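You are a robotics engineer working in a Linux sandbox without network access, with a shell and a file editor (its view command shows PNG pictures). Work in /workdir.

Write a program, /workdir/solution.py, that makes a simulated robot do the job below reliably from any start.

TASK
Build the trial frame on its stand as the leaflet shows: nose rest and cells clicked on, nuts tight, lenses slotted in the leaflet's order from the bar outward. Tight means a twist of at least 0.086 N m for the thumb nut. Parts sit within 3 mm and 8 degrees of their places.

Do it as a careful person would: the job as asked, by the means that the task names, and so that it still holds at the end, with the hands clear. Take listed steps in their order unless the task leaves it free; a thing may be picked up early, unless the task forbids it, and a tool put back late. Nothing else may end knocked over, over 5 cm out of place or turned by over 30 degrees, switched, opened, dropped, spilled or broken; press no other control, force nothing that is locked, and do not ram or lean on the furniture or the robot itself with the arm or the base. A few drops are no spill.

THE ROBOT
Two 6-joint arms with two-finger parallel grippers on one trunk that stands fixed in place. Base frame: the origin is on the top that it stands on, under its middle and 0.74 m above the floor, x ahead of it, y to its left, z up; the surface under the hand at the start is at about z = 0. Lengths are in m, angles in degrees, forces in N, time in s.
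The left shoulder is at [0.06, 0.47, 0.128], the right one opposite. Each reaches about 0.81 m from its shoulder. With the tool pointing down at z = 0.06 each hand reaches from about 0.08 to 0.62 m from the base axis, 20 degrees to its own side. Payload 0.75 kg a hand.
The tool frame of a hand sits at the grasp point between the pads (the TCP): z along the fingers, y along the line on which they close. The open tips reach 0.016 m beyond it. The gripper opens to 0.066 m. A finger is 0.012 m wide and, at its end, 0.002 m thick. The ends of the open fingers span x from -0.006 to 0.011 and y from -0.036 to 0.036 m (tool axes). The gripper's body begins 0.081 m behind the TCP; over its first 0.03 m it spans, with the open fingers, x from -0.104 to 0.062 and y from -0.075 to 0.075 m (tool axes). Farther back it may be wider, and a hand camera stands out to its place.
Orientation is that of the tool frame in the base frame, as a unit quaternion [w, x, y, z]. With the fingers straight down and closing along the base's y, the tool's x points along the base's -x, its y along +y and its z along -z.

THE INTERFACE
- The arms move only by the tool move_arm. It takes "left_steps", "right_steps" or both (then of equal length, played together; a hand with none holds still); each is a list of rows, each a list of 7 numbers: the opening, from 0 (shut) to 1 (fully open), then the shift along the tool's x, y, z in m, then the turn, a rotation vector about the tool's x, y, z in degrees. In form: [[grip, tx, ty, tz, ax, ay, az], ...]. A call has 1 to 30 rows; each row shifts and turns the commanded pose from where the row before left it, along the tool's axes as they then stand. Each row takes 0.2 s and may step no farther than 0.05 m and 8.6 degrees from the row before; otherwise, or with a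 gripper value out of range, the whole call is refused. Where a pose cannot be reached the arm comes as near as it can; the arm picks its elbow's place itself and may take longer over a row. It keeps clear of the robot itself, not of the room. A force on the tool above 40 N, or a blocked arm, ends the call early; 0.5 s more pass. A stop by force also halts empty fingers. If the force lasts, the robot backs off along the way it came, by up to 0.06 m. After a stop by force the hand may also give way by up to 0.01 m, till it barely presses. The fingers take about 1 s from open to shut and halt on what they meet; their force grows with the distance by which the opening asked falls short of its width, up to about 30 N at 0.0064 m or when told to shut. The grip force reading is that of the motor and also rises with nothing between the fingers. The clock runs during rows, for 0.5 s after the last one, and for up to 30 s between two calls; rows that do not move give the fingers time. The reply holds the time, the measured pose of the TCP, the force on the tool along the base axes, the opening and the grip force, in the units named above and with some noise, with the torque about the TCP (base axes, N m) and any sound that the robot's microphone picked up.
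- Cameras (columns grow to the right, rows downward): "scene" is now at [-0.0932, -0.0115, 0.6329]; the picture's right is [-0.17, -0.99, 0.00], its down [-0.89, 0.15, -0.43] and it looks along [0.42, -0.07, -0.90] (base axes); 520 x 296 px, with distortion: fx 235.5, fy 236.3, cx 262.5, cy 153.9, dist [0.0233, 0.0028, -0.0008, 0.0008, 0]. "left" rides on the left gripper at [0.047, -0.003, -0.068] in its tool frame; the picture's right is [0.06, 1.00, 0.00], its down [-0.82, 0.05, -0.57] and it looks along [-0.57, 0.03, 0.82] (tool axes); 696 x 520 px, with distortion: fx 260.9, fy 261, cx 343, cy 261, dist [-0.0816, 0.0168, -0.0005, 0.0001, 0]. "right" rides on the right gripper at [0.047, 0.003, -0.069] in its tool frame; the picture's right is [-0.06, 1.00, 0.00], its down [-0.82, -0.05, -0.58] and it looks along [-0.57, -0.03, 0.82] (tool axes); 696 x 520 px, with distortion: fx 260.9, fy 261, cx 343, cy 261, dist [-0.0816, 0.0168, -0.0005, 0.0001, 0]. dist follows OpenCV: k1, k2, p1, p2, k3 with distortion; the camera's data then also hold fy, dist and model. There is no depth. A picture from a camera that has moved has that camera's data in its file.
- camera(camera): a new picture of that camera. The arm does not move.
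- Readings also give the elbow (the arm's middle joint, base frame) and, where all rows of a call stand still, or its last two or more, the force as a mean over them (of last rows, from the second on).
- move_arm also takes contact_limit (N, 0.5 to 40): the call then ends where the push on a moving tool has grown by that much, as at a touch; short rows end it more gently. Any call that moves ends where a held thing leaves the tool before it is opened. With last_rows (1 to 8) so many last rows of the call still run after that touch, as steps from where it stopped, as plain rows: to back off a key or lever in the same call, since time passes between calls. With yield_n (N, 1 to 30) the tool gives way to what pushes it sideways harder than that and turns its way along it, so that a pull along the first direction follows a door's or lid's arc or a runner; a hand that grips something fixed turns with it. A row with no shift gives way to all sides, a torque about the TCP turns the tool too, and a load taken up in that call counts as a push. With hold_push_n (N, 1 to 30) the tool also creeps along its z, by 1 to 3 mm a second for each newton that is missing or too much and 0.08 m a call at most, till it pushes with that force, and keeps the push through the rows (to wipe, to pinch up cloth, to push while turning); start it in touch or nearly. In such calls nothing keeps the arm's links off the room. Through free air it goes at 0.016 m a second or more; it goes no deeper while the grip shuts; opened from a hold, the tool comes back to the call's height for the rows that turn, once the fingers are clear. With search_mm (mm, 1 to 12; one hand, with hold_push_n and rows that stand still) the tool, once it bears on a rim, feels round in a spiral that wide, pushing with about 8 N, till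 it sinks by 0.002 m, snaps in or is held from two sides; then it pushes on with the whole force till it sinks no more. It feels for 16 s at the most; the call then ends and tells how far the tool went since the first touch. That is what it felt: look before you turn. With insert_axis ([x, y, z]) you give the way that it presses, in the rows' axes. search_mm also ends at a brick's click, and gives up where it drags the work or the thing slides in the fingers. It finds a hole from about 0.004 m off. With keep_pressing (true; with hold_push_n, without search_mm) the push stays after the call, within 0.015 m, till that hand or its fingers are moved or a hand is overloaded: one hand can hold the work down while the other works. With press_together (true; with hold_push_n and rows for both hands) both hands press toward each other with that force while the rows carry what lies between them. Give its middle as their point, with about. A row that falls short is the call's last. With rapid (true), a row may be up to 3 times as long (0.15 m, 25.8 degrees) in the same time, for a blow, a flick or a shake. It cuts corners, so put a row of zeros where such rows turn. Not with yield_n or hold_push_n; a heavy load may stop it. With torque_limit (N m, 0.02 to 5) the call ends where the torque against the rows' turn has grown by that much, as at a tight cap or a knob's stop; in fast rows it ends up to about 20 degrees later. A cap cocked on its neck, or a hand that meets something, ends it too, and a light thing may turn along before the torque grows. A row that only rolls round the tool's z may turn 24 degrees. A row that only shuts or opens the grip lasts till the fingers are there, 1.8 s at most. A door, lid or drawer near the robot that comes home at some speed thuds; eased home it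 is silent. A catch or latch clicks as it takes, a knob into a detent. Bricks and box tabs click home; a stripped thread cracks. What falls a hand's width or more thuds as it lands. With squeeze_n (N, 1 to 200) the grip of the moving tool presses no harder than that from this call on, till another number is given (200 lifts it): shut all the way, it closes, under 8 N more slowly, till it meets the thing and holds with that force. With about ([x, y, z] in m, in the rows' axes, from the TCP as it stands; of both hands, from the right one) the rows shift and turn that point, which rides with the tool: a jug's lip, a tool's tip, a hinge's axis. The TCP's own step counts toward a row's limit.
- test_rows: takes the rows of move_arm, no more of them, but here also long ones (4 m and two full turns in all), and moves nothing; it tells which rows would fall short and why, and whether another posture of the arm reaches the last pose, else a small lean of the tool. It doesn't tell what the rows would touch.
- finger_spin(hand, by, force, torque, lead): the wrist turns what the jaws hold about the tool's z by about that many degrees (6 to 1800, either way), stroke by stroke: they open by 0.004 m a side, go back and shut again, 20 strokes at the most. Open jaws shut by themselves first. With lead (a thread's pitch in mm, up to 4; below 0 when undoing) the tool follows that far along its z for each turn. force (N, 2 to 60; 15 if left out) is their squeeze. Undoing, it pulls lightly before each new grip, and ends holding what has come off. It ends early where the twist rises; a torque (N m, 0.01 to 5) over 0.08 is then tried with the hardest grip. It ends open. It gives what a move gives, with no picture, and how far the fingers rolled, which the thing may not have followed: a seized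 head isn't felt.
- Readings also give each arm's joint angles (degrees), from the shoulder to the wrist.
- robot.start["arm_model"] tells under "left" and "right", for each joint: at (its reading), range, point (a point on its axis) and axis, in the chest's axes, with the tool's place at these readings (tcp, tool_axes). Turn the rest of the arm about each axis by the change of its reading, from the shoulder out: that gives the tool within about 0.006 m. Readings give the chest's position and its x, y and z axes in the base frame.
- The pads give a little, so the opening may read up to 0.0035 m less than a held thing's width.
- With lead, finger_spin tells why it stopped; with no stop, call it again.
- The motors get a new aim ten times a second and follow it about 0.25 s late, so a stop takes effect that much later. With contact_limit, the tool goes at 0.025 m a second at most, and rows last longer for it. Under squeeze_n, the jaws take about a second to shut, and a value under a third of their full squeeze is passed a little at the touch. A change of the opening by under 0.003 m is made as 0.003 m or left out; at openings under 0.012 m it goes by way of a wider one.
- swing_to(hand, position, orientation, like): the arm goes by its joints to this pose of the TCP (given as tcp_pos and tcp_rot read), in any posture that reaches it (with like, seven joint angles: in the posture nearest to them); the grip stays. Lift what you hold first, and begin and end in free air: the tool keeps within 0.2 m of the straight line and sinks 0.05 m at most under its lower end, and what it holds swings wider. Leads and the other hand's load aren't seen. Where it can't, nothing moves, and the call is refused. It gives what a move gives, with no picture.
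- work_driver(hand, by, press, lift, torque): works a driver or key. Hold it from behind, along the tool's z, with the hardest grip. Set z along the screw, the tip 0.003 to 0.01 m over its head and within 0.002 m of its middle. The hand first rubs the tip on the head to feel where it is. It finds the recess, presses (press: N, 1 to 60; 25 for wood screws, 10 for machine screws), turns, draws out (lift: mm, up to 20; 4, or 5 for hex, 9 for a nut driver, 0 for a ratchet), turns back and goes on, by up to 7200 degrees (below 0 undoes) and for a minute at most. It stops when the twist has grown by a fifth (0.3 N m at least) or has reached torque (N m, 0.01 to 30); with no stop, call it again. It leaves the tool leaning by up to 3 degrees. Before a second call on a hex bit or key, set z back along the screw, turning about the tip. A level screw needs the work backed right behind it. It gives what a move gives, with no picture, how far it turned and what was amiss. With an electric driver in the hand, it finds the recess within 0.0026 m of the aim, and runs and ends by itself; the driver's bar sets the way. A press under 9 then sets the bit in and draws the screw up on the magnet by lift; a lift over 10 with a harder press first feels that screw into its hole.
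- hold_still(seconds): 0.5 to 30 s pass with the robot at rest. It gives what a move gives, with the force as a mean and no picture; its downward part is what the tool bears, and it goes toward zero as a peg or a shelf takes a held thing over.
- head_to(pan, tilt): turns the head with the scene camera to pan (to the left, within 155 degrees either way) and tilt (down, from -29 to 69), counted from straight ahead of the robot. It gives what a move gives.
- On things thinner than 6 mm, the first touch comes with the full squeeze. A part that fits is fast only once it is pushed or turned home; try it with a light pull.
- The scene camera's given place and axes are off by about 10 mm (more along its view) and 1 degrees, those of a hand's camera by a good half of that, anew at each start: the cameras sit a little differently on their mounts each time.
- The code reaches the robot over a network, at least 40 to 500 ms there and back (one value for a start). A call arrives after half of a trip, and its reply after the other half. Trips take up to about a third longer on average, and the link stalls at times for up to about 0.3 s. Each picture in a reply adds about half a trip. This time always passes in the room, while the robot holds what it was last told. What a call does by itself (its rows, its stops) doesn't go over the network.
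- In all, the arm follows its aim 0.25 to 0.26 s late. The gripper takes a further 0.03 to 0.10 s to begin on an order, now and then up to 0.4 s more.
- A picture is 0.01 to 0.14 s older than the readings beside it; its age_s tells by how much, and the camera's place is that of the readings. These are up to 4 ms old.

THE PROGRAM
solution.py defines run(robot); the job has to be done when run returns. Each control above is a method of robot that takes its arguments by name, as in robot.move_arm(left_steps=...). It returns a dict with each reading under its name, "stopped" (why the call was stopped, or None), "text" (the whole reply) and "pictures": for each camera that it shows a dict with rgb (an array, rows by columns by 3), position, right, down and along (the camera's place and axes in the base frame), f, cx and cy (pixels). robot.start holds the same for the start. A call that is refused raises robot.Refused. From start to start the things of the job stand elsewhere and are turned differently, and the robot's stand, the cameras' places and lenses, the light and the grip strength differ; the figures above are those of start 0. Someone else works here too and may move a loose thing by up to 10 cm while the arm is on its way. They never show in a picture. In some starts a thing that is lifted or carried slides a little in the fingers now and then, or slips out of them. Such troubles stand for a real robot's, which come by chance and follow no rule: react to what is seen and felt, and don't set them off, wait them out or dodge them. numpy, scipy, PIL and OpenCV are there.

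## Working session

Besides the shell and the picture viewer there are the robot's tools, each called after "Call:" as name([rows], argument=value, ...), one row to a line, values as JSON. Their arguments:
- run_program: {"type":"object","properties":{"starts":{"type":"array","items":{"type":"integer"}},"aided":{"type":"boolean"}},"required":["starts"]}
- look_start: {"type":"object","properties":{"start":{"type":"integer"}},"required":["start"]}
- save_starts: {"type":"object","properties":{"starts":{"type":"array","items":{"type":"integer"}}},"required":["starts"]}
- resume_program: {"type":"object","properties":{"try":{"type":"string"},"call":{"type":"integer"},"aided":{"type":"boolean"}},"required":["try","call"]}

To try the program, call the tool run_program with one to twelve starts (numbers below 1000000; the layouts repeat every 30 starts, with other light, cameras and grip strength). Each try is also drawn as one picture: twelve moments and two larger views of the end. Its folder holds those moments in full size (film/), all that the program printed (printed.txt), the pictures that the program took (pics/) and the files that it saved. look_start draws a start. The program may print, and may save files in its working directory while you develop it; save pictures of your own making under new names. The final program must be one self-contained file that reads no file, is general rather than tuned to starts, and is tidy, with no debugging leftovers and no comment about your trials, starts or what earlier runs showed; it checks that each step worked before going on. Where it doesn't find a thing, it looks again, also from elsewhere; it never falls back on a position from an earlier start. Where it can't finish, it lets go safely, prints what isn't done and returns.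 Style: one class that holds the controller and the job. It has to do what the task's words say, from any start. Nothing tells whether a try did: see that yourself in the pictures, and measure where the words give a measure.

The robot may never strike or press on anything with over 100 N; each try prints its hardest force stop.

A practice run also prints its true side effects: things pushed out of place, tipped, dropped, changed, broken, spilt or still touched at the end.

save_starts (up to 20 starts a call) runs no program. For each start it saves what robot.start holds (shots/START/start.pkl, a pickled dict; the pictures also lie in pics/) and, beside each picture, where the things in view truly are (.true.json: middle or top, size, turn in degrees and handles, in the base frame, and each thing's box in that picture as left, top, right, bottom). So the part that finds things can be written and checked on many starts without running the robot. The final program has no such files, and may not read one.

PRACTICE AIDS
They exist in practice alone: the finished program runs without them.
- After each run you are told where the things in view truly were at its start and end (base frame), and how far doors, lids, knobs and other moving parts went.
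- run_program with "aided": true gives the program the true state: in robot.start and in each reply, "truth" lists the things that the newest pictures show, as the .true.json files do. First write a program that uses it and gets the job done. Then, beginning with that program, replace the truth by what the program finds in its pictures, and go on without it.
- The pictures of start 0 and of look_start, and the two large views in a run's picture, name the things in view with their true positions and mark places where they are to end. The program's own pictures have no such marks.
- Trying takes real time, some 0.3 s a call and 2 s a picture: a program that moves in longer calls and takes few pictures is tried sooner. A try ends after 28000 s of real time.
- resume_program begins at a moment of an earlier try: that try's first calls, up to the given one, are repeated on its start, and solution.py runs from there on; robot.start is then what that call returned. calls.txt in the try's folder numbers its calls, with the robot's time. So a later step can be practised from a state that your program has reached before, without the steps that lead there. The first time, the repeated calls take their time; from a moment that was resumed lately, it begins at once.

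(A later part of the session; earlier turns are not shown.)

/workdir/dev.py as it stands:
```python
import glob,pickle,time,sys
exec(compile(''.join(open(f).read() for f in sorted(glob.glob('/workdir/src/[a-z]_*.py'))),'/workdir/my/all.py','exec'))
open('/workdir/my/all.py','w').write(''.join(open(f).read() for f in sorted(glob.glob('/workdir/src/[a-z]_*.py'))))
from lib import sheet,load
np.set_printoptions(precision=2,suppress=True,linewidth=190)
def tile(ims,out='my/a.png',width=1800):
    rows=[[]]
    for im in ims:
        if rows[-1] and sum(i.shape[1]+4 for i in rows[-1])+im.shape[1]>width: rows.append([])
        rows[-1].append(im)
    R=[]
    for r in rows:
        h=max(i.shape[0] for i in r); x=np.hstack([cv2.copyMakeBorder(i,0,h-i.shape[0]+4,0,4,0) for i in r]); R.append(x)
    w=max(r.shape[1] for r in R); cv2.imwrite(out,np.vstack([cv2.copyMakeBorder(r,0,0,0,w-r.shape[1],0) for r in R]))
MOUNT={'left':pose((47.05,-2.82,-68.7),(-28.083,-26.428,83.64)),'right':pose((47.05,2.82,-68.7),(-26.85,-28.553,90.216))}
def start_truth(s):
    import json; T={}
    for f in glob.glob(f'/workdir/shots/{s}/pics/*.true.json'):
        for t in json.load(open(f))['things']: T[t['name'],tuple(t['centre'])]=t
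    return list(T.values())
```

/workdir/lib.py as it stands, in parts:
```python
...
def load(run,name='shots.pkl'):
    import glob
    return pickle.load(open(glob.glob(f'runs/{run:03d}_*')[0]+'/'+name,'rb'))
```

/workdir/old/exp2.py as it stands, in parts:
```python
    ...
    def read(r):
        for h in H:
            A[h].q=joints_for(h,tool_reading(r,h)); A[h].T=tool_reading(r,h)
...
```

```bash
cd /workdir && cat src/f_control.py; cat x_trim.py
```

```text
class Setback(Exception):
    """A step did not go as planned."""


class FrameBuilder:
    """Builds the trial frame with two arms and their hand cameras."""

    def __init__(self, robot):
        self.robot = robot
        self.cov = np.zeros((0, 0))
        self.things, self.fixtures = [], np.zeros((0, 3))
        self.arms = [self.add_arm(hand) for hand in SIDE]
        self.take_readings(robot.start)
        self.stand, self.parts_board, self.lens_board = self.plates = [self.add_thing(name, name) for name in PLATES]

    # -- What is known: one filter over the arms' errors and the poses of all things -------------

    def add_unknowns(self, spread):
        count = len(self.cov)
        self.cov = np.pad(self.cov, (0, len(spread)))
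        self.cov[count:, count:] = np.diag(np.square(spread))
        return slice(count, count + len(spread))

    def add_arm(self, hand):
        picture = self.robot.start['pictures'][hand]
        tool = tool_reading(self.robot.start, hand)
        mount = inv(tool) @ camera_reading(picture)
        arm = SimpleNamespace(name=hand, kind='arm', parent=None, errors=EXACT.copy(), load=None, grip=1.0,
                              at=self.add_unknowns(ERROR_SPREAD), q=joints_for(hand, tool), aim=None,
                              way=np.zeros(6), bias=np.zeros((2, 6)), mount=mount, white=grey_level(picture['rgb']))
        arm.camera = SimpleNamespace(name=hand + ' camera', kind='camera', parent=arm, local=mount,
                                     at=self.add_unknowns((5, 4, 7, 0.4, 0.4, 0.4)))
        return arm

    def add_thing(self, name, model):
        thing = SimpleNamespace(name=name, model=model, kind='lens' if model.endswith(' lens') else model,
                                shape=SHAPES[model], parent=None, local=None, at=self.add_unknowns(np.zeros(6)),
                                state='unseen', usual=0.0)
        self.things.append(thing)
        return thing

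    def other(self, arm):
        return self.arms[arm is self.arms[0]]

    def place_of(self, node):
        """The pose in the room of an arm's tool, a camera or a thing."""
        if node is None:
            return np.eye(4)
        if node.kind == 'arm':
            return links(node.name, node.q, node.errors)[-1]
        return self.place_of(node.parent) @ node.local

    def motion_of(self, node):
        """How a node moves in the room with each of the filter's unknowns."""
        out = np.zeros((6, len(self.cov)))
        while node is not None:
            out[:, node.at] = (error_jacobian(node.name, node.q, node.errors) if node.kind == 'arm'
                               else adjoint(self.place_of(node)))
            node = node.parent
        return out

    def relative_motion(self, thing, node):
        """The same for a thing as seen from a node, along the thing's own axes."""
        return adjoint(inv(self.place_of(thing))) @ (self.motion_of(thing) - self.motion_of(node))

    def put(self, thing, parent, place, state):
        """Forget where a thing was and take it to be about there."""
        thing.parent, thing.local, thing.state = parent, inv(self.place_of(parent)) @ place, state
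        self.cov[thing.at] = self.cov[:, thing.at] = 0

    def attach(self, thing, parent, state):
        """From now on the thing moves with another parent."""
        change = np.eye(len(self.cov))
        change[thing.at] = self.relative_motion(thing, parent)
        thing.local = inv(self.place_of(parent)) @ self.place_of(thing)
        thing.parent, thing.state, self.cov = parent, state, change @ self.cov @ change.T

    def doubt(self, thing, spread):
        """Covariance for spreads about a thing's middle: along the axes of the tool that holds it, or the room's."""
        place = self.place_of(thing)
        axes = thing.local[:3, :3].T if thing.state == 'held' else place[:3, :3].T
        return scatter(pose(thing.shape.middle, axes), spread)

    def loosen(self, thing, spread):
        self.cov[thing.at, thing.at] += self.doubt(thing, spread)

    def fuse(self, thing, camera, fit, floor):
        """Update the filter with a pose that was fitted from its own prediction."""
        wanted = inv(self.place_of(camera)) @ fit.place
        miss = lambda: twist(inv(self.place_of(thing)) @ self.place_of(camera) @ wanted)
        jacobian = self.relative_motion(thing, camera)
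        spread = self.cov @ jacobian.T
        prior = jacobian @ spread + 1e-6 * np.eye(6)
        blunt = np.linalg.inv(np.eye(6) + fit.information @ floor)
        information = blunt @ fit.information
        gain = np.linalg.inv(np.eye(6) + information @ prior)
        x = miss()
        left_over = x - prior @ gain @ blunt @ (fit.information @ x + np.linalg.solve(prior, x))
        for _ in range(2):
            step = spread @ np.linalg.solve(prior, miss() - left_over)
            for arm in self.arms:
                arm.errors = arm.errors + step[arm.at]
            for node in [arm.camera for arm in self.arms] + self.things:
                if node.local is not None:
                    node.local = stepped(node.local, step[node.at])
        self.cov = self.cov - spread @ gain @ information @ spread.T
        self.cov = (self.cov + self.cov.T) / 2

    def set_joints(self, arm, q):
        """Take new joint readings; the tool's own small error fades as the posture changes."""
        kept = math.exp(-np.linalg.norm(q - arm.q) / 60)
        tool = np.arange(arm.at.stop - 6, arm.at.stop)
        arm.q, arm.errors = q, np.r_[arm.errors[:-6], arm.errors[-6:] * kept]
        self.cov[tool] *= kept
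        self.cov[:, tool] *= kept
        self.cov[tool, tool] += (1 - kept ** 2 + 0.002) * ERROR_SPREAD[-6:] ** 2

    def take_readings(self, reply):
        for arm in self.arms:
            self.set_joints(arm, joint_reading(reply, arm.name))
            arm.opening = reply[arm.name + '_opening'] * 1000
            arm.force = np.array(reply[arm.name + '_ft_force'])
        return reply

    # -- Moving ----------------------------------------------------------------------------------

    def call(self, control, **arguments):
        try:
            return self.take_readings(getattr(self.robot, control)(**arguments))
        except self.robot.Refused as refusal:
            raise Setback(f'{control} was refused: {refusal}') from refusal

    def lead(self, arm, q):
        """The aim that brings the joints to q."""
        return q + drag(q, arm.way) + arm.bias[(arm.way > 0) * 1, range(6)]

    def anchor(self, arm):
        """Set the commanded pose anew, which rows can only change but not tell."""
        aim = self.lead(arm, arm.q)
        tool = links(arm.name, aim)[-1]
        x, y, z, w = Rotation.from_matrix(tool[:3, :3]).as_quat()
        self.call('swing_to', hand=arm.name, position=(tool[:3, 3] / 1000).tolist(), orientation=[w, x, y, z],
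                  like=np.insert(aim, 2, 0).tolist())
        arm.aim, arm.sure = aim, True

    def send(self, arm, aims, **options):
        """Play joint aims as rows; gives the reason if the arm was stopped."""
        frames = [links(arm.name, arm.aim)[-1]]
        for aim in aims:
            start, end = frames[-1], links(arm.name, aim)[-1]
            step = gap(end, start)
            count = 1 + int(max(np.linalg.norm(step[:3]) / 49, np.linalg.norm(step[3:]) / 8.5))
            frames += [between(start, end, (k + 1) / count) for k in range(count)]
        for first in range(0, len(frames) - 1, 30):
            part = frames[first:first + 31]
            rows = [[arm.grip, *(twist(inv(a) @ b) / (1000, 1000, 1000, 1, 1, 1)).tolist()]
                    for a, b in zip(part, part[1:])]
            reply = self.call('move_arm', **{arm.name + '_steps': rows}, **options)
            if reply['stopped']:
                arm.aim, arm.sure = arm.q, False
                return reply['stopped']
        arm.aim = aims[-1]
        return None

    def move(self, arm, path, pace=32.0, learn=True, **options):
        """Take the joints along a path, at most pace millimetres a row, easing in and out."""
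        path = np.array([arm.q, *path])
        tools = [links(arm.name, q)[-1] for q in path]
        steps = np.array([gap(b, a) for a, b in zip(tools, tools[1:])])
        cost = np.max([np.linalg.norm(steps[:, :3], axis=1), np.linalg.norm(steps[:, 3:], axis=1) * 4.2,
                       np.abs(np.diff(path, axis=0)).max(1) * 3], 0)
        done = np.r_[0, np.cumsum(cost + 1e-6)]
        count = int(done[-1] / pace + min(2.9, 1 + done[-1] / 8))
        speed = np.minimum(1, np.minimum(np.arange(1, count + 1) / 2, np.arange(count, 0, -1) / 4))
        marks = np.cumsum(speed) / speed.sum() * done[-1]
        aims, last, stride = [], arm.q, np.zeros(6)
        for q in np.array([np.interp(marks, done, joint) for joint in path.T]).T:
            way = np.where(np.abs(q - last) > 0.02, np.sign(q - last), arm.way)
            stride = np.where(way == arm.way, stride, 0) + np.abs(q - last)
            arm.way, last = way, q
            aims.append(self.lead(arm, q))
        stopped = self.send(arm, aims, **options)
        if learn and not stopped:
            miss = (arm.aim - self.lead(arm, arm.q)) * (stride > 0.6)
            if np.abs(miss).max() > 1.2:
                arm.sure = False
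            else:
                forward = (arm.way > 0) * 1
                arm.bias[forward, range(6)] += 0.3 * miss
                arm.bias[1 - forward, range(6)] += 0.15 * miss
        return stopped

    def line_to(self, arm, tool):
        """The joint path that takes the tool straight to a pose."""
        start = self.place_of(arm)
        count = 1 + int(np.linalg.norm(gap(tool, start) * (1, 1, 1, 2, 2, 2)) / 8)
        return [np.clip(joints_for(arm.name, between(start, tool, (k + 1) / count), arm.errors), LOWEST, HIGHEST)
                for k in range(count)]

    def aside(self, arm, tool, points, along):
        """How far points that ride with the tool are beside their places, across a direction."""
        miss = carry(tool, points) - carry(self.place_of(arm), points)
        return miss - np.outer(miss @ along, along)


import pickle,os
def run(robot):
    B=FrameBuilder(robot); V=int(os.getcwd().split('start')[-1]); rng=np.random.default_rng(3); log=[]
    for a in B.arms: B.anchor(a)
    B.move(B.arms[1],[np.array([10.,-20,100,0,90,10])]); a=B.arms[0]; P=np.array([[0,0,20.],[0,0,20]])
    for i in range(14):
        while True:
            yaw=rng.uniform(-180,180); T=pose((rng.uniform(230,340),rng.uniform(-60,90),130),rot((0,0,yaw))@rot((0,rng.choice([0,0,15,-15,30,-30]),0))@np.diag([-1.,1,-1]))
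            if slack(joints_for('left',T))>5 and slack(joints_for('left',lifted(T,30)))>5: break
        def rec(tag):
            m=B.aside(a,T,P,EZ)[0]; r=unit(T[:3,3]*(1,1,0)-(60,470,0)); log.append((i,tag,m@r,m@np.cross(EZ,r),B.place_of(a)[2,3]-T[2,3]-tag,a.q.copy(),a.force))
        B.move(a,[joints_for('left',lifted(T,30))]); B.move(a,B.line_to(a,lifted(T,16)),8); rec(16)
        off=np.zeros(3); last=16; pitch=np.array([0,1,1,0,1,0],bool); dq=joints_for('left',lifted(T,0))-joints_for('left',lifted(T,16))
        for z in(11.5,7.5,3.5,0,-4,-8):
            err=carry(lifted(T,last),P[0])-carry(B.place_of(a),P[0]); err[2]*=0.3
            if V!=0 and z>=0: off+=err*(0.5 if V in(2,4,6) else 0.85)
            goal=joints_for('left',pose(off)@lifted(T,z)); prev=joints_for('left',pose(off)@lifted(T,last))
            need=joints_for('left',pose(err)@lifted(B.place_of(a),z-last))-a.q
            if V in(1,2,5,6): way=np.where(np.abs(need)>0.04,np.sign(need),0)
            else: way=np.where(np.abs(need)>0.04,np.sign(need),a.way)
            if V in(5,6): way=np.clip(need/0.08,-1,1)
            if V==0 or z<0: way=np.where(pitch,way,a.way*(V==0))
            keep=a.bias[(a.way>0)*1,range(6)] if z==11.5 else keep
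            a.way=way; aims=[q+drag(q,way)+keep for q in((prev+goal*2)/3,goal)]
            B.send(a,aims); rec(z); last=z
    pickle.dump(log,open('log.pkl','wb'))
```

```bash
cd /workdir && ls old old/* runs && cat old/calib.py && cat lib.py && cat old/ctl.py | head -120
```

```text
old/calib.py
old/ctl.py
old/dev.py
old/exp1.py
old/exp2.py
old/lib.py
old/t1.py
old/t10.py
old/t2.py
old/t3.py
old/t4.py
old/t5.py
old/t6.py
old/t7.py
old/t8.py
old/t9.py

old:
calib.py
ctl.py
dev.py
exp1.py
exp2.py
lib.py
src
t1.py
t10.py
t2.py
t3.py
t4.py
t5.py
t6.py
t7.py
t8.py
t9.py

old/src:
a_geom.py
b_models.py
c_vision.py
d_arms.py

runs:
003_start1
004_start0
005_start0
007_start76
008_start76
009_start166
010_start0
010_start16
010_start26
010_start8
011_start16
011_start5
012_start2
013_start2
013_start5
013_start8
014_start2
015_start2
016_start0
016_start1
016_start2
016_start3
016_start4
016_start5
016_start6
from dev import *
class P(dict):
    __getattr__=dict.__getitem__
def wedge(x,y,z,cham,ytop,axis=0):
    "wall with chamfered top: y=(lo,hi) at the foot, ytop=(lo,hi) at the top"
    return prism([(y[0],z[0]),(y[1],z[0]),(y[1],cham),(ytop[1],z[1]),(ytop[0],z[1]),(y[0],cham)],x,axis)
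def sh(S,d): return [s+np.array(d,float) for s in S]
PAR=dict(
stand=P(r=8,h=8,fy=-30,fx0=61,fx1=82,fw=8.3,ff=67,ft=76,fc=73,fi=5.5,fo=7.7,ex=78.6,exo=81,ry=52,rl=5,rw=7.5,rf=76,rt=82,rc=79,ri=4.8,ro=7),
pboard=P(r=8,h=8,px=55,nx=66,cy1=12,cy2=78,ny=-72,pw=6.8,npw=5,pd=4.8,ch=70,nh=54,ax1=-42.3,ax2=-80.4,ey=-65.2,er=6,eh=43,sr=1.6,sh=47,fy=15,fl=5,fw=8,ff=43,ft=48,fi=5.3),
lboard=P(r=8,h=8,x=62,y1=-8,y2=-68,w=22.5,d=4.7,t=24,wi=20.5,di=2.3,by=62,bx=55,bw=5,bd=8,bh=20,bt=24,bi=5.5),
bar=P(l=78,w=5,h=10,sx=70,sr=2,sh=11,st=1,r1=8.5,r2=21.5,r3=42.5,rw=1,rh=2),
cell=P(w=8,o=8.3,i=5.4,t=4,leg=11,cz=-35.6,ro=23.4,ri=16.8,y0=-8.8,y1=-5.6,jx0=20,jx1=23,jz0=-45,jz1=-33,dx=15.5,d1=-16,dp=7,dt=1.4,dc=-34,dz=-31,dtt=0.3,bw=8,bz0=-58.5,bz1=-55,bdw=6.2,bdz=-49,bdc=-52,ye=-31.5),
nose=P(w=6,o=8.3,i=5.4,t=4,leg=11,kr=5,kh=12,sw=2.9,sy0=6,sy1=9.3,sz=-28,st=-8,py0=6,py1=19.7,pcx=5.8,pcz=-33,pl=7.5,pt=1.4,pa=29),
arm=P(ro=6.5,ri=2.8,t=3,nw=2.4,b0=22.5,b1=100,bw=4.4,bz0=0,bz1=9.7,hw=2.9,hy=116,hz=-10,hl=23,ht=3.8,ha=46),
nut=P(r=8,h=12,cr=5.5,ch=3,ri=2),
lens=P(ro=19,ri=14,t=1.5,tw=6,tt=1.5,th=41),
finger=P(tz=16.000,tf=8.227,tb=-1.473,y0=-0.325,lean=0.111,tt=1.697,kz=-35.470,wy=25.500,ky=21.700,nx=19.422,cx=19.434,cz=-49.625,cr=7.748,fx=18.850,fz=-58.145,bx=-26.123,c1x=-26.905,c2x=-26.741,c3x=-19.455,ax=2.065,az=-1.027,hx=9.888,hz=-42.413,h2x=18.863,h2z=-51.887,h3x=20.664,h4x=17.629,h4z=-54.709,h5x=-18.449,ez=-70.150,ex=-19.495,n2x=18.879,n2z=-37.968))
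def stand(p):
    x=(p.fx0,p.ex); w=wedge(x,(p.fi,p.fw),(p.ff,p.ft),p.fc,(p.fo,p.fw))
    front=sh([box((p.fx0,p.fx1),(-p.fw,p.fw),(p.h,p.ff)),w,w*(1,-1,1),wedge((-p.fw,p.fw),(p.ex,p.fx1),(p.ff,p.ft),p.fc,(p.exo,p.fx1),1)],(0,p.fy,0))
    w=wedge((-p.rl,p.rl),(p.ri,p.rw),(p.rf,p.rt),p.rc,(p.ro,p.rw),1)
    rear=sh([box((-p.rw,p.rw),(-p.rl,p.rl),(p.h,p.rf)),w,w*(-1,1,1)],(70,p.ry,0))
    return {'teal':[plate(92,80,p.r,p.h)]+mirrored(front+rear)}
def pboard(p):
    S=[box((-w,w),(-p.pd,p.pd),(p.h,h))+(x,y,0) for x,y,h,w in((p.px,p.cy1,p.ch,p.pw),(p.px,p.cy2,p.ch,p.pw),(p.nx,p.ny,p.nh,p.npw))]
    for x in(p.ax1,p.ax2):
        w=box((p.fi,p.fw),(-p.fl,p.fl),(p.ff,p.ft))
        S+=sh([box((-p.fw,p.fw),(-p.fl,p.fl),(p.h,p.ff)),w,w*(-1,1,1)],(x,p.fy,0))+[prism(circle(p.er,(x,p.ey)),(p.h,p.eh)),prism(circle(p.sr,(x,p.ey)),(p.eh,p.sh))]
    return {'wood':[plate(100,100,p.r,p.h)],'steel':S}
def lboard(p):
    S=[]
    hold=mirrored([box((-p.w,p.w),(p.di,p.d),(p.h,p.t))],1)+mirrored([box((p.wi,p.w),(-p.di,p.di),(p.h,p.t))])
    for x in(-p.x,0,p.x):
        for y in(p.y1,p.y2): S+=sh(hold,(x,y,0))
    S+=mirrored(sh([box((-p.bw,p.bw),(-p.bd,p.bd),(p.h,p.bh))]+mirrored([box((-p.bw,p.bw),(p.bi,p.bd),(p.bh,p.bt))],1),(p.bx,p.by,0)))
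    return {'wood':[plate(100,100,p.r,p.h)],'steel':S}
def bar(p):
    stud=np.vstack([prism(circle(p.sr,(p.sx,0),16),(0,p.sh)),prism(circle(p.st,(p.sx,0),16),(13,))])
    return {'dark':[box((-p.l,p.l),(-p.w,p.w),(-p.h,0))],'steel':mirrored([stud]+[box((x-p.rw,x+p.rw),(-p.w,p.w),(0,p.rh)) for x in(p.r1,p.r2,p.r3)])}
def clip(p): return [box((-p.w,p.w),(-p.o,p.o),(0,p.t))]+mirrored([box((-p.w,p.w),(p.i,p.o),(-p.leg,0))],1)
def cell(p):
    S=clip(p)+ring(p.ri,p.ro,(p.y0,p.y1),1,(0,p.cz))+[box((-p.w,p.w),(p.y0,p.y1),(p.cz+p.ro-2,-p.leg+2))]
    side=[box((p.jx0,p.jx1),(p.ye,p.y0),(p.jz0,p.jz1))]; S.append(box((-p.bw,p.bw),(p.ye,p.y0),(p.bz0,p.bz1)))
    for k in range(-1,3):
        y=p.d1-k*p.dp
        side.append(wedge((p.dx,p.jx0),(y-p.dt,y+p.dt),(p.jz0,p.dz),p.dc,(y-p.dtt,y+p.dtt)))
        S.append(wedge((-p.bdw,p.bdw),(y-p.dt,y+p.dt),(p.bz1,p.bdz),p.bdc,(y-p.dtt,y+p.dtt)))
    return {'steel':S+mirrored(side)}
def nose(p):
    pad=carry(pose((p.pcx,0,p.pcz),(0,-p.pa,0)),box((-p.pt,p.pt),(p.py0,p.py1),(-p.pl,p.pl)))
    return {'orange':clip(p)+[prism(circle(p.kr),(p.t,p.kh))],'steel':[box((-p.sw,p.sw),(p.sy0,p.sy1),(p.sz,p.st))],'pale':mirrored([pad])}
def arm(p):
    hook=carry(pose((0,p.hy,p.hz),(-p.ha,0,0)),box((-p.hw,p.hw),(-p.hl,p.hl),(-p.ht,p.ht)))
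    return {'steel':ring(p.ri,p.ro,(0,p.t),count=16)+[box((-p.nw,p.nw),(5,p.b0+1),(0,p.t))],'dark':[box((-p.bw,p.bw),(p.b0,p.b1),(p.bz0,p.bz1)),hook]}
def nut(p): return {'brass':ring(p.ri,p.r,(p.ch,p.h))+ring(p.ri,p.cr,(0,p.ch))}
def lens(p,c='blue'): return {c:ring(p.ri,p.ro,(-p.t,p.t),1,count=32)+[box((-p.tw,p.tw),(-p.tt,p.tt),(17,p.th))]}
def finger(p):
    def piece(*xz): return np.array([(x,y,z) for x,z in xz for y in(p.y0+p.lean*(p.tz-z),np.interp(z,(-42,p.kz,p.tz),(p.wy,p.ky,p.tt)))])
    front=lambda z:(p.tf+(p.nx-p.tf)*(p.tz-z)/(p.tz-p.kz),z); back=lambda z:(p.tb+(p.bx-p.tb)*(p.tz-z)/(p.tz+48.6),z)
    fin=lambda z:(p.ax+(p.hx-p.ax)*(p.az-z)/(p.az-p.hz),z); bin_=lambda z:(p.ax+(p.h5x-p.ax)*(p.az-z)/(p.az-p.h4z),z)
    arc=lambda a:(p.cx+p.cr*math.cos(a*RAD),p.cz+p.cr*math.sin(a*RAD))
    return {'steel':[piece(front(p.tz),back(p.tz),front(p.az),back(p.az)),piece(front(p.az),fin(p.az),fin(p.kz),front(p.kz)),
      piece(fin(p.kz),front(p.kz),(p.n2x,p.n2z),(p.hx,p.hz)),
      piece((p.n2x,p.n2z),(p.hx,p.hz),arc(45),arc(25),arc(5),arc(-15),(p.h2x,p.h2z)),
      piece((p.h2x,p.h2z),arc(-15),arc(-35),arc(-55),arc(-72),(p.fx,p.fz),(p.h3x,-51.8)),piece((p.h3x,-51.8),(p.fx,p.fz),(p.h4x,p.h4z)),
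      piece((p.h4x,p.h4z),(p.fx,p.fz),(p.c3x,p.fz),(p.h5x,p.h4z)),
      piece(back(p.az),bin_(p.az),back(p.kz),bin_(p.kz)),
      piece(back(p.kz),bin_(p.kz),back(-48.6),(p.c1x,-52),(p.c2x,-54.6),(p.c3x,p.fz),(p.h5x,p.h4z)),
      prism([(p.c3x,p.fz),(p.fx,p.fz),(p.fx,p.ez),(p.ex,p.ez)],(p.y0+p.lean*(p.tz-p.fz),p.wy),1)]}
def finger2(p): return {'steel':[s*(1,-1,1) for s in finger(p)['steel']]}
PAR['finger2']=PAR['finger']
BUILD=dict(stand=stand,pboard=pboard,lboard=lboard,bar=bar,cell=cell,nose=nose,arm=arm,nut=nut,lens=lens,finger=finger,finger2=finger2)
for c in('red','blue','yellow','green','white','black'):
    BUILD[c]=lambda p,c=c:lens(p,c); PAR[c]=PAR['lens']
KEY=lambda n:'lens' if n in MATERIALS[7:] else 'finger' if n=='finger2' else n
def corners(n): return np.vstack([s for g in BUILD[n](PAR[n]).values() for s in g])
class Bundle:
    def __init__(s): s.F={}; s.F0={}; s.sig={}; s.obs=[]; s.P0={k:dict(v) for k,v in PAR.items()}
    def frame(s,name,T,sig): s.F[name]=T.copy(); s.F0[name]=T.copy(); s.sig[name]=np.array(sig,float)
    def add(s,view,cam,bodies): s.obs.append((view,cam,bodies))   # bodies: (shape name, frame name, offset)
    def outlines(s,k,reach,step=3):
        v,cam,bodies=s.obs[k]; W=inv(s.F[cam]); v.pose=s.F[cam]; L=[(s.shapes[n],W@s.F[f]@o) for n,f,o in bodies]
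        out=[]
        for i,(S_,T) in enumerate(L):
            o=Outline(v,S_,T,L[:i]+L[i+1:],step)
            if len(o.pixel): out.append((o.search(reach),*bodies[i]))
        return out
    def build(s): s.shapes={n:Shape(BUILD[n](PAR[n]),2 if 'board' in n else 0.8) for n in {b[0] for o in s.obs for b in o[2]}}
    def step(s,reach,blurs,free=(),psig=1.5,fixed=(),quiet=False):
        s.build(); fi={n:6*i for i,n in enumerate(s.F)}; N=6*len(fi)
        pars=[(n,k) for n in free for k in PAR[n] if (n,k) not in fixed]; pi={p:N+i for i,p in enumerate(pars)}; N+=len(pars)
        scale=lambda k:0.02 if k in('skew','lean') else 1
        dC={}
        for n in s.shapes:
            c0=corners(n)
            for (m,k) in pars:
                if m==KEY(n):
                    PAR[m][k]+=0.01*scale(k); dC[n,(m,k)]=(corners(n)-c0); PAR[m][k]-=0.01*scale(k)
        blocks=[]
        for k,(v,cam,_) in enumerate(s.obs):
            for o,n,f,off in s.outlines(k,reach):
                W=inv(s.F[cam]); T=W@s.F[f]@off; cols=[];J=[]
                for j,e in enumerate(np.eye(6)*0.01):
                    cols+=[fi[cam]+j,fi[f]+j]; J+=[o.shift(inv(nudge(s.F[cam],e))@s.F[f]@off)*100,o.shift(W@nudge(s.F[f],e)@off)*100]
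                src=s.shapes[n].source[o.index]; a,b,t=src[:,0].astype(int),src[:,1].astype(int),src[:,2:3]
                for p in pars:
                    if (n,p) in dC:
                        d=dC[n,p]; cols.append(pi[p]); J.append(np.sum((v.project(carry(T,o.point+d[a]*(1-t)+d[b]*t))-o.pixel)*o.normal,1)*100)
                blocks.append((np.array(cols),np.array(J).T,o.offset,o.weight))
        mean=np.zeros(N); K=np.zeros(N)
        for n,i in fi.items(): mean[i:i+6]=gap(s.F0[n],s.F[n]); K[i:i+6]=1/s.sig[n]**2
        for (m,k),i in pi.items(): mean[i]=(s.P0[m][k]-PAR[m][k])/scale(k); K[i]=1/psig**2
        x=np.zeros(N)
        for blur in blurs:
            H=np.diag(K); g=-K*(x-mean); tot=cnt=0
            for cols,J,off,w in blocks:
                miss=off-(J@x[cols])[:,None]; sh_=w*np.exp(-0.5*(miss/blur)**2); tot+=(w*np.exp(-0.5*miss**2)).max(1).sum(); cnt+=len(w); sh_/=sh_.sum(1,keepdims=True)+0.15
                z=max(1.2,blur)**2; H[np.ix_(cols,cols)]+=J.T@(J*sh_.sum(1)[:,None])/z; g[cols]+=J.T@(sh_*miss).sum(1)/z
            x+=1.3*np.linalg.solve(H,g)
        for n,i in fi.items(): s.F[n]=nudge(s.F[n],x[i:i+6])
        for (m,k),i in pi.items(): PAR[m][k]+=x[i]*scale(k)
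        s.sd={p:np.sqrt(c) for p,c in zip(pars,np.diag(np.linalg.inv(H))[6*len(fi):])}
        if not quiet: print('support',round(tot/cnt,3),cnt,flush=True)
    def report(s,names):
        for n in names: print(n,', '.join(f'{k}={v:.3f}' if abs(v)<0.5 else f'{k}={v:.2f}'+('?' if s.sd.get((n,k),0)>0.25 else '') for k,v in PAR[n].items()))
def fingers(op): return [('finger','tool',pose((0,op/2,0))),('finger2','tool',pose((0,-op/2,0)))]
def fit_mount(h,pics):
    B=Bundle(); B.frame('tool',np.eye(4),[1e-4]*6); B.frame('c',MOUNT[h],[5,4,7,.4,.4,.4])
    for p,op in pics:
        v=View(p); v.blind=np.zeros(v.grey.shape,np.float32); B.add(v,'c',fingers(op))
    B.build(); best=[]
    for start in itertools.product((-6,6),(0,),(-8,0,8,14)):
        B.F['c']=nudge(B.F0['c'],np.r_[start,0,0,0])
        for r in(40,20,8):
            O=B.outlines(0,r,10); X=np.random.default_rng(0).normal(size=(600,3))*r/14; sc=0
            for o,n,f,off in O:
                J=np.stack([o.shift(inv(nudge(B.F['c'],e*0.01))@off)*100 for e in np.eye(6)[:3]],1); m=o.rim
                sc=sc+(o.weight[m,None]*np.exp(-0.5*((o.offset[m,None]-(J[m]@X.T)[...,None])/(r/7+1))**2)).max(2).sum(0)
            B.F['c']=nudge(B.F['c'],np.r_[X[np.argmax(sc)],0,0,0])
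        best.append((sc.max(),B.F['c']))
    B.F['c']=max(best,key=lambda b:b[0])[1]
    for r in(10,5,3): B.step(r,np.geomspace(r/2.5,max(0.8,r/6),6),quiet=r>3)
    return B.F['c']
def finger_blind(v,mount,op):
    m=np.zeros(v.grey.shape,np.uint8)
    for s in finger(PAR['finger'])['steel']+[box((-21,19),(8,26),(-85,-68))]:
        for sg in(1,-1):
            q=(s+(0,op/2,0))*(1,sg,1); q=np.vstack([q*t+np.roll(q,k,0)*(1-t) for t in(0,.25,.5,.75) for k in(1,2,4)]); q=carry(inv(mount),q); q=q[q[:,2]>3]
            if len(q)>2: cv2.fillConvexPoly(m,cv2.convexHull(v.project(q).round().astype(np.int32)),1)
    v.blind=cv2.dilate(m,np.ones((7,7))).astype(np.float32)
import numpy as np, cv2, json, pickle
from scipy.spatial.transform import Rotation as Rot
def camK(p):
    return np.array([[p['f'],0,p['cx']],[0,p.get('fy',p['f']),p['cy']],[0,0,1.]]), np.array(p.get('dist',np.zeros(5)),float)
def camR(p):
    R=np.array([p['right'],p['down'],p['along']],float).T
    u,s,v=np.linalg.svd(R); return u@v
def ray(p,uv):
    K,d=camK(p)
    x=cv2.undistortPoints(np.array(uv,float).reshape(-1,1,2),K,d).reshape(-1,2)
    r=np.c_[x,np.ones(len(x))]@camR(p).T
    return r/np.linalg.norm(r,axis=1)[:,None]
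def on_plane(p,uv,z):
    r=ray(p,uv); o=np.array(p['position'])
    return o+r*((z-o[2])/r[:,2])[:,None]
def tri(ps,uvs):
    A=np.zeros((3,3));b=np.zeros(3)
    for p,uv in zip(ps,uvs):
        r=ray(p,uv)[0];M=np.eye(3)-np.outer(r,r);A+=M;b+=M@np.array(p['position'])
    return np.linalg.solve(A,b)
def sheet(S,out='my/a.png',cols=3,scale=1,crop=None,flip=True):
    ims=[]
    for i,p in enumerate(S):
        im=p['rgb'][:,:,::-1] if isinstance(p,dict) else p
        if crop: im=im[crop[1]:crop[3],crop[0]:crop[2]]
        if flip: im=im[::-1,::-1]
        im=cv2.resize(im,None,fx=scale,fy=scale,interpolation=cv2.INTER_CUBIC)
        cv2.putText(im,str(i)+' '+(str(p.get('tag','')) if isinstance(p,dict) else ''),(3,14),0,0.5,(0,0,255),1)
        ims.append(im)
    while len(ims)%cols: ims.append(np.zeros_like(ims[0]))
    cv2.imwrite(out,np.vstack([np.hstack(ims[i:i+cols]) for i in range(0,len(ims),cols)]))
def load(run,name='shots.pkl'):
    import glob
    return pickle.load(open(glob.glob(f'runs/{run:03d}_*')[0]+'/'+name,'rb'))
import numpy as np, cv2, pickle, time
from scipy.spatial.transform import Rotation as Rot
np.set_printoptions(precision=4,suppress=True,linewidth=150)
def q2R(q): return Rot.from_quat([q[1],q[2],q[3],q[0]]).as_matrix()
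def R2q(R):
    x,y,z,w=Rot.from_matrix(R).as_quat(); return [w,x,y,z]
def rv(v): return Rot.from_rotvec(np.array(v,float),degrees=True).as_matrix()
def vr(R): return Rot.from_matrix(R).as_rotvec(degrees=True)
DOWN=np.diag([-1.,1,-1])
def ori(yaw=0,pitch=0,roll=0):
    "pitch>0: fingers lean forward (along yaw)"
    return rv([0,0,yaw])@rv([0,-pitch,0])@DOWN@rv([0,0,roll])
L1=0.3059;L2=0.3;L3=0.1997;OFF=11.31
def ik(h,p,R):
    sg=1 if h=='left' else -1
    w=np.array(p)-L3*R[:,2]-np.array([0.06,0.47*sg,0.128])
    hd=np.degrees(np.arctan2(w[1],w[0])); r=np.hypot(w[0],w[1]); D=np.linalg.norm(w)
    c=(D*D-L1*L1-L2*L2)/(2*L1*L2)
    if abs(c)>1: return None
    e=np.arccos(c); a=np.arctan2(r,w[2])-np.arctan2(L2*np.sin(e),L1+L2*np.cos(e))
    q2=np.degrees(a)-OFF; q4=np.degrees(e)+OFF
    F=rv([0,0,hd])@rv([0,q2+q4,0])
    a5,q6,a7=Rot.from_matrix(F.T@R).as_euler('ZYZ',degrees=True)
    return np.array([-sg*hd,q2,q4,-sg*a5,q6,-sg*a7])
def reach(h,p,R,m=3):
    q=ik(h,p,R)
    return q is not None and -104+m<q[1]<70-m and 20<q[2]<178-m and abs(q[3])<175-m and q[4]<126-m and abs(q[5])<175-m
class C:
    def __init__(s,robot):
        s.r=robot; s.last=robot.start; s.g={'left':1.,'right':1.}; s.n=0; s.shots=[]
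        s.cmd={h:s.pose(h) for h in('left','right')}
    def pose(s,h): return np.array(s.last[h+'_tcp_pos']),q2R(s.last[h+'_tcp_rot'])
    def rows(s,p0,R0,p,R,g,step=0.03,ang=7):
        d=p-p0; w=vr(R0.T@R)
        n=max(1,int(np.ceil(max(np.linalg.norm(d)/step,np.linalg.norm(w)/ang))))
        out=[];Rc=R0
        for i in range(n):
            out.append([g,*(Rc.T@d/n),*(w/n)]); Rc=Rc@rv(w/n)
        return [[float(x) for x in r] for r in out]
    def go(s,h,p,R,step=0.03,quiet=False,**kw):
        p=np.array(p,float)
        if not reach(h,p,R): print('unreachable',h,p,ik(h,p,R)); return False
        p0,R0=s.cmd[h]
        rows=s.rows(p0,R0,p,R,s.g[h],step)
        for i in range(0,len(rows),30):
            s.last=s.r.move_arm(**{h+'_steps':rows[i:i+30]},**kw)
            if s.last['stopped']: break
        s.cmd[h]=(p,R)
        q,Q=s.pose(h)
        if not quiet or s.last['stopped']: print(h,'go',p,'err',((q-p)*1000).round(1),vr(Q@R.T).round(1),s.last['stopped'],'t',s.last['time'])
        if s.last['stopped']: s.cmd[h]=(q,Q)
        return True
    def snap(s,cam,tag=''):
        r=s.r.camera(camera=cam)
        p=dict(r['pictures'][cam]); p['tag']=tag; p['cam']=cam
        p['read']={k:v for k,v in s.last.items() if k not in('pictures','text','arm_model')}
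        p['truth']=r.get('truth'); p['cmd']=dict(s.cmd)
        s.shots.append(p); return p
    def look(s,h,target,dist,yaw,elev,**kw):
        "camera looks at target from dist, view direction azimuth yaw, elev degrees below horizontal"
        R=ori(yaw,90-elev-34.8)
        along=R@np.array([-0.57,0,0.82]); cam=np.array(target)-dist*along
        return s.go(h,cam-R@np.array([0.047,0,-0.068]),R,**kw)
    def save(s,name='shots.pkl'): pickle.dump(s.shots,open(name,'wb'))
    def orbit(s,h,target,dist,elev,rels,tag,zmin=0.095):
        sg=1 if h=='left' else -1
        hd=np.degrees(np.arctan2(target[1]-0.47*sg,target[0]-0.06))
        for rel in rels:
            R=ori(hd+rel,90-elev-34.8); along=R@np.array([-0.57,0,0.82])
            p=np.array(target)-dist*along-R@np.array([0.047,0,-0.068])
            p[2]=max(p[2],zmin)
            if s.go(h,p,R,quiet=True): s.snap(h,f'{tag} {hd+rel:.0f} {elev}')
```

```bash
cd /workdir && cat > t1.py <<'E'
exec(open('dev.py').read())
ims=[]
for s in (0,12):
    S=pickle.load(open(f'shots/{s}/start.pkl','rb'))
    for c in ('scene','left','right'):
        ims.append(cv2.cvtColor(np.uint8(S['pictures'][c]['rgb']),cv2.COLOR_RGB2BGR))
tile(ims,width=1950)
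print(S.keys(), S['pictures']['left'].keys())
for t in start_truth(12): print(t)
E
python t1.py
```

```text
dict_keys(['stopped', 'text', 'time', 'left_tcp_pos', 'left_tcp_rot', 'left_ft_force', 'left_torque', 'left_opening', 'left_grip_force', 'left_joint angles', 'left_elbow', 'right_tcp_pos', 'right_tcp_rot', 'right_ft_force', 'right_torque', 'right_opening', 'right_grip_force', 'right_joint angles', 'right_elbow', 'chest position', 'chest axes', 'head pan, tilt', 'pictures', 'arm_model']) dict_keys(['position', 'right', 'down', 'along', 'f', 'cx', 'cy', 'fy', 'dist', 'model', 'age_s', 'rgb'])
{'name': 'trial frame stand', 'centre': [0.309, 0.013, 0.041], 'size': [0.184, 0.16, 0.082], 'yaw': -10.0, 'tilt': 0, 'foot_top_z': [0.0, 0.082], 'box': [167, -9, 344, 204]}
{'name': 'bridge bar', 'centre': [0.384, -0.207, 0.032], 'size': [0.156, 0.01, 0.023], 'yaw': -90.0, 'tilt': 0, 'foot_top_z': [0.02, 0.043], 'box': [32, 158, 156, 179]}
{'name': 'side arm', 'centre': [0.478, 0.326, 0.012], 'size': [0.013, 0.14, 0.039], 'yaw': -91.0, 'tilt': 112, 'foot_top_z': [-0.002, 0.025], 'box': [488, 199, 508, 244]}
{'name': 'side arm', 'centre': [0.32, 0.297, 0.033], 'size': [0.013, 0.14, 0.039], 'yaw': -93.0, 'tilt': 0, 'foot_top_z': [0.014, 0.053], 'box': [481, 44, 573, 189]}
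{'name': 'minus sphere lens', 'centre': [0.314, -0.205, 0.038], 'size': [0.038, 0.003, 0.06], 'yaw': -90.0, 'tilt': 4, 'foot_top_z': [0.007, 0.069], 'box': [21, 103, 82, 114]}
{'name': 'plus sphere lens', 'centre': [0.254, -0.143, 0.038], 'size': [0.038, 0.003, 0.06], 'yaw': -90.0, 'tilt': 4, 'foot_top_z': [0.007, 0.069], 'box': [37, 27, 108, 41]}
{'name': 'minus cylinder lens', 'centre': [0.254, -0.267, 0.038], 'size': [0.038, 0.003, 0.06], 'yaw': -90.0, 'tilt': 4, 'foot_top_z': [0.007, 0.069]}
{'name': 'plus cylinder lens', 'centre': [0.314, -0.143, 0.038], 'size': [0.038, 0.003, 0.06], 'yaw': -90.0, 'tilt': 4, 'foot_top_z': [0.007, 0.069], 'box': [80, 104, 133, 115]}
{'name': 'filter lens', 'centre': [0.254, -0.205, 0.038], 'size': [0.038, 0.003, 0.06], 'yaw': -90.0, 'tilt': 4, 'foot_top_z': [0.007, 0.069], 'box': [-16, 24, 47, 39]}
{'name': 'prism lens', 'centre': [0.314, -0.267, 0.038], 'size': [0.038, 0.003, 0.06], 'yaw': -90.0, 'tilt': 4, 'foot_top_z': [0.007, 0.069], 'box': [-12, 102, 31, 109]}
{'name': 'nose rest', 'centre': [0.397, 0.253, 0.016], 'size': [0.022, 0.028, 0.053], 'yaw': -104.0, 'tilt': 96, 'foot_top_z': [0.002, 0.03], 'box': [434, 180, 481, 200]}
{'name': 'lens cell', 'centre': [0.383, 0.197, 0.042], 'size': [0.047, 0.04, 0.064], 'yaw': -93.0, 'tilt': 1, 'foot_top_z': [0.01, 0.074], 'box': [395, 156, 442, 211]}
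{'name': 'thumb nut', 'centre': [0.221, 0.253, 0.014], 'size': [0.016, 0.016, 0.012], 'yaw': -152.0, 'tilt': 0, 'foot_top_z': [0.008, 0.02], 'box': [494, -6, 519, 19]}
{'name': 'lens cell', 'centre': [0.294, 0.183, 0.028], 'size': [0.047, 0.04, 0.064], 'yaw': -20.0, 'tilt': 90, 'foot_top_z': [0.008, 0.048], 'box': [387, 67, 452, 123]}
{'name': 'thumb nut', 'centre': [0.356, 0.141, 0.007], 'size': [0.016, 0.016, 0.012], 'yaw': 1.0, 'tilt': 90, 'foot_top_z': [-0.003, 0.018], 'box': [364, 141, 376, 155]}
{'name': 'trial lens board', 'centre': [0.322, -0.207, 0.012], 'size': [0.2, 0.2, 0.024], 'yaw': -90.0, 'tilt': 0, 'foot_top_z': [0.0, 0.024], 'box': [-19, -9, 194, 197]}
```

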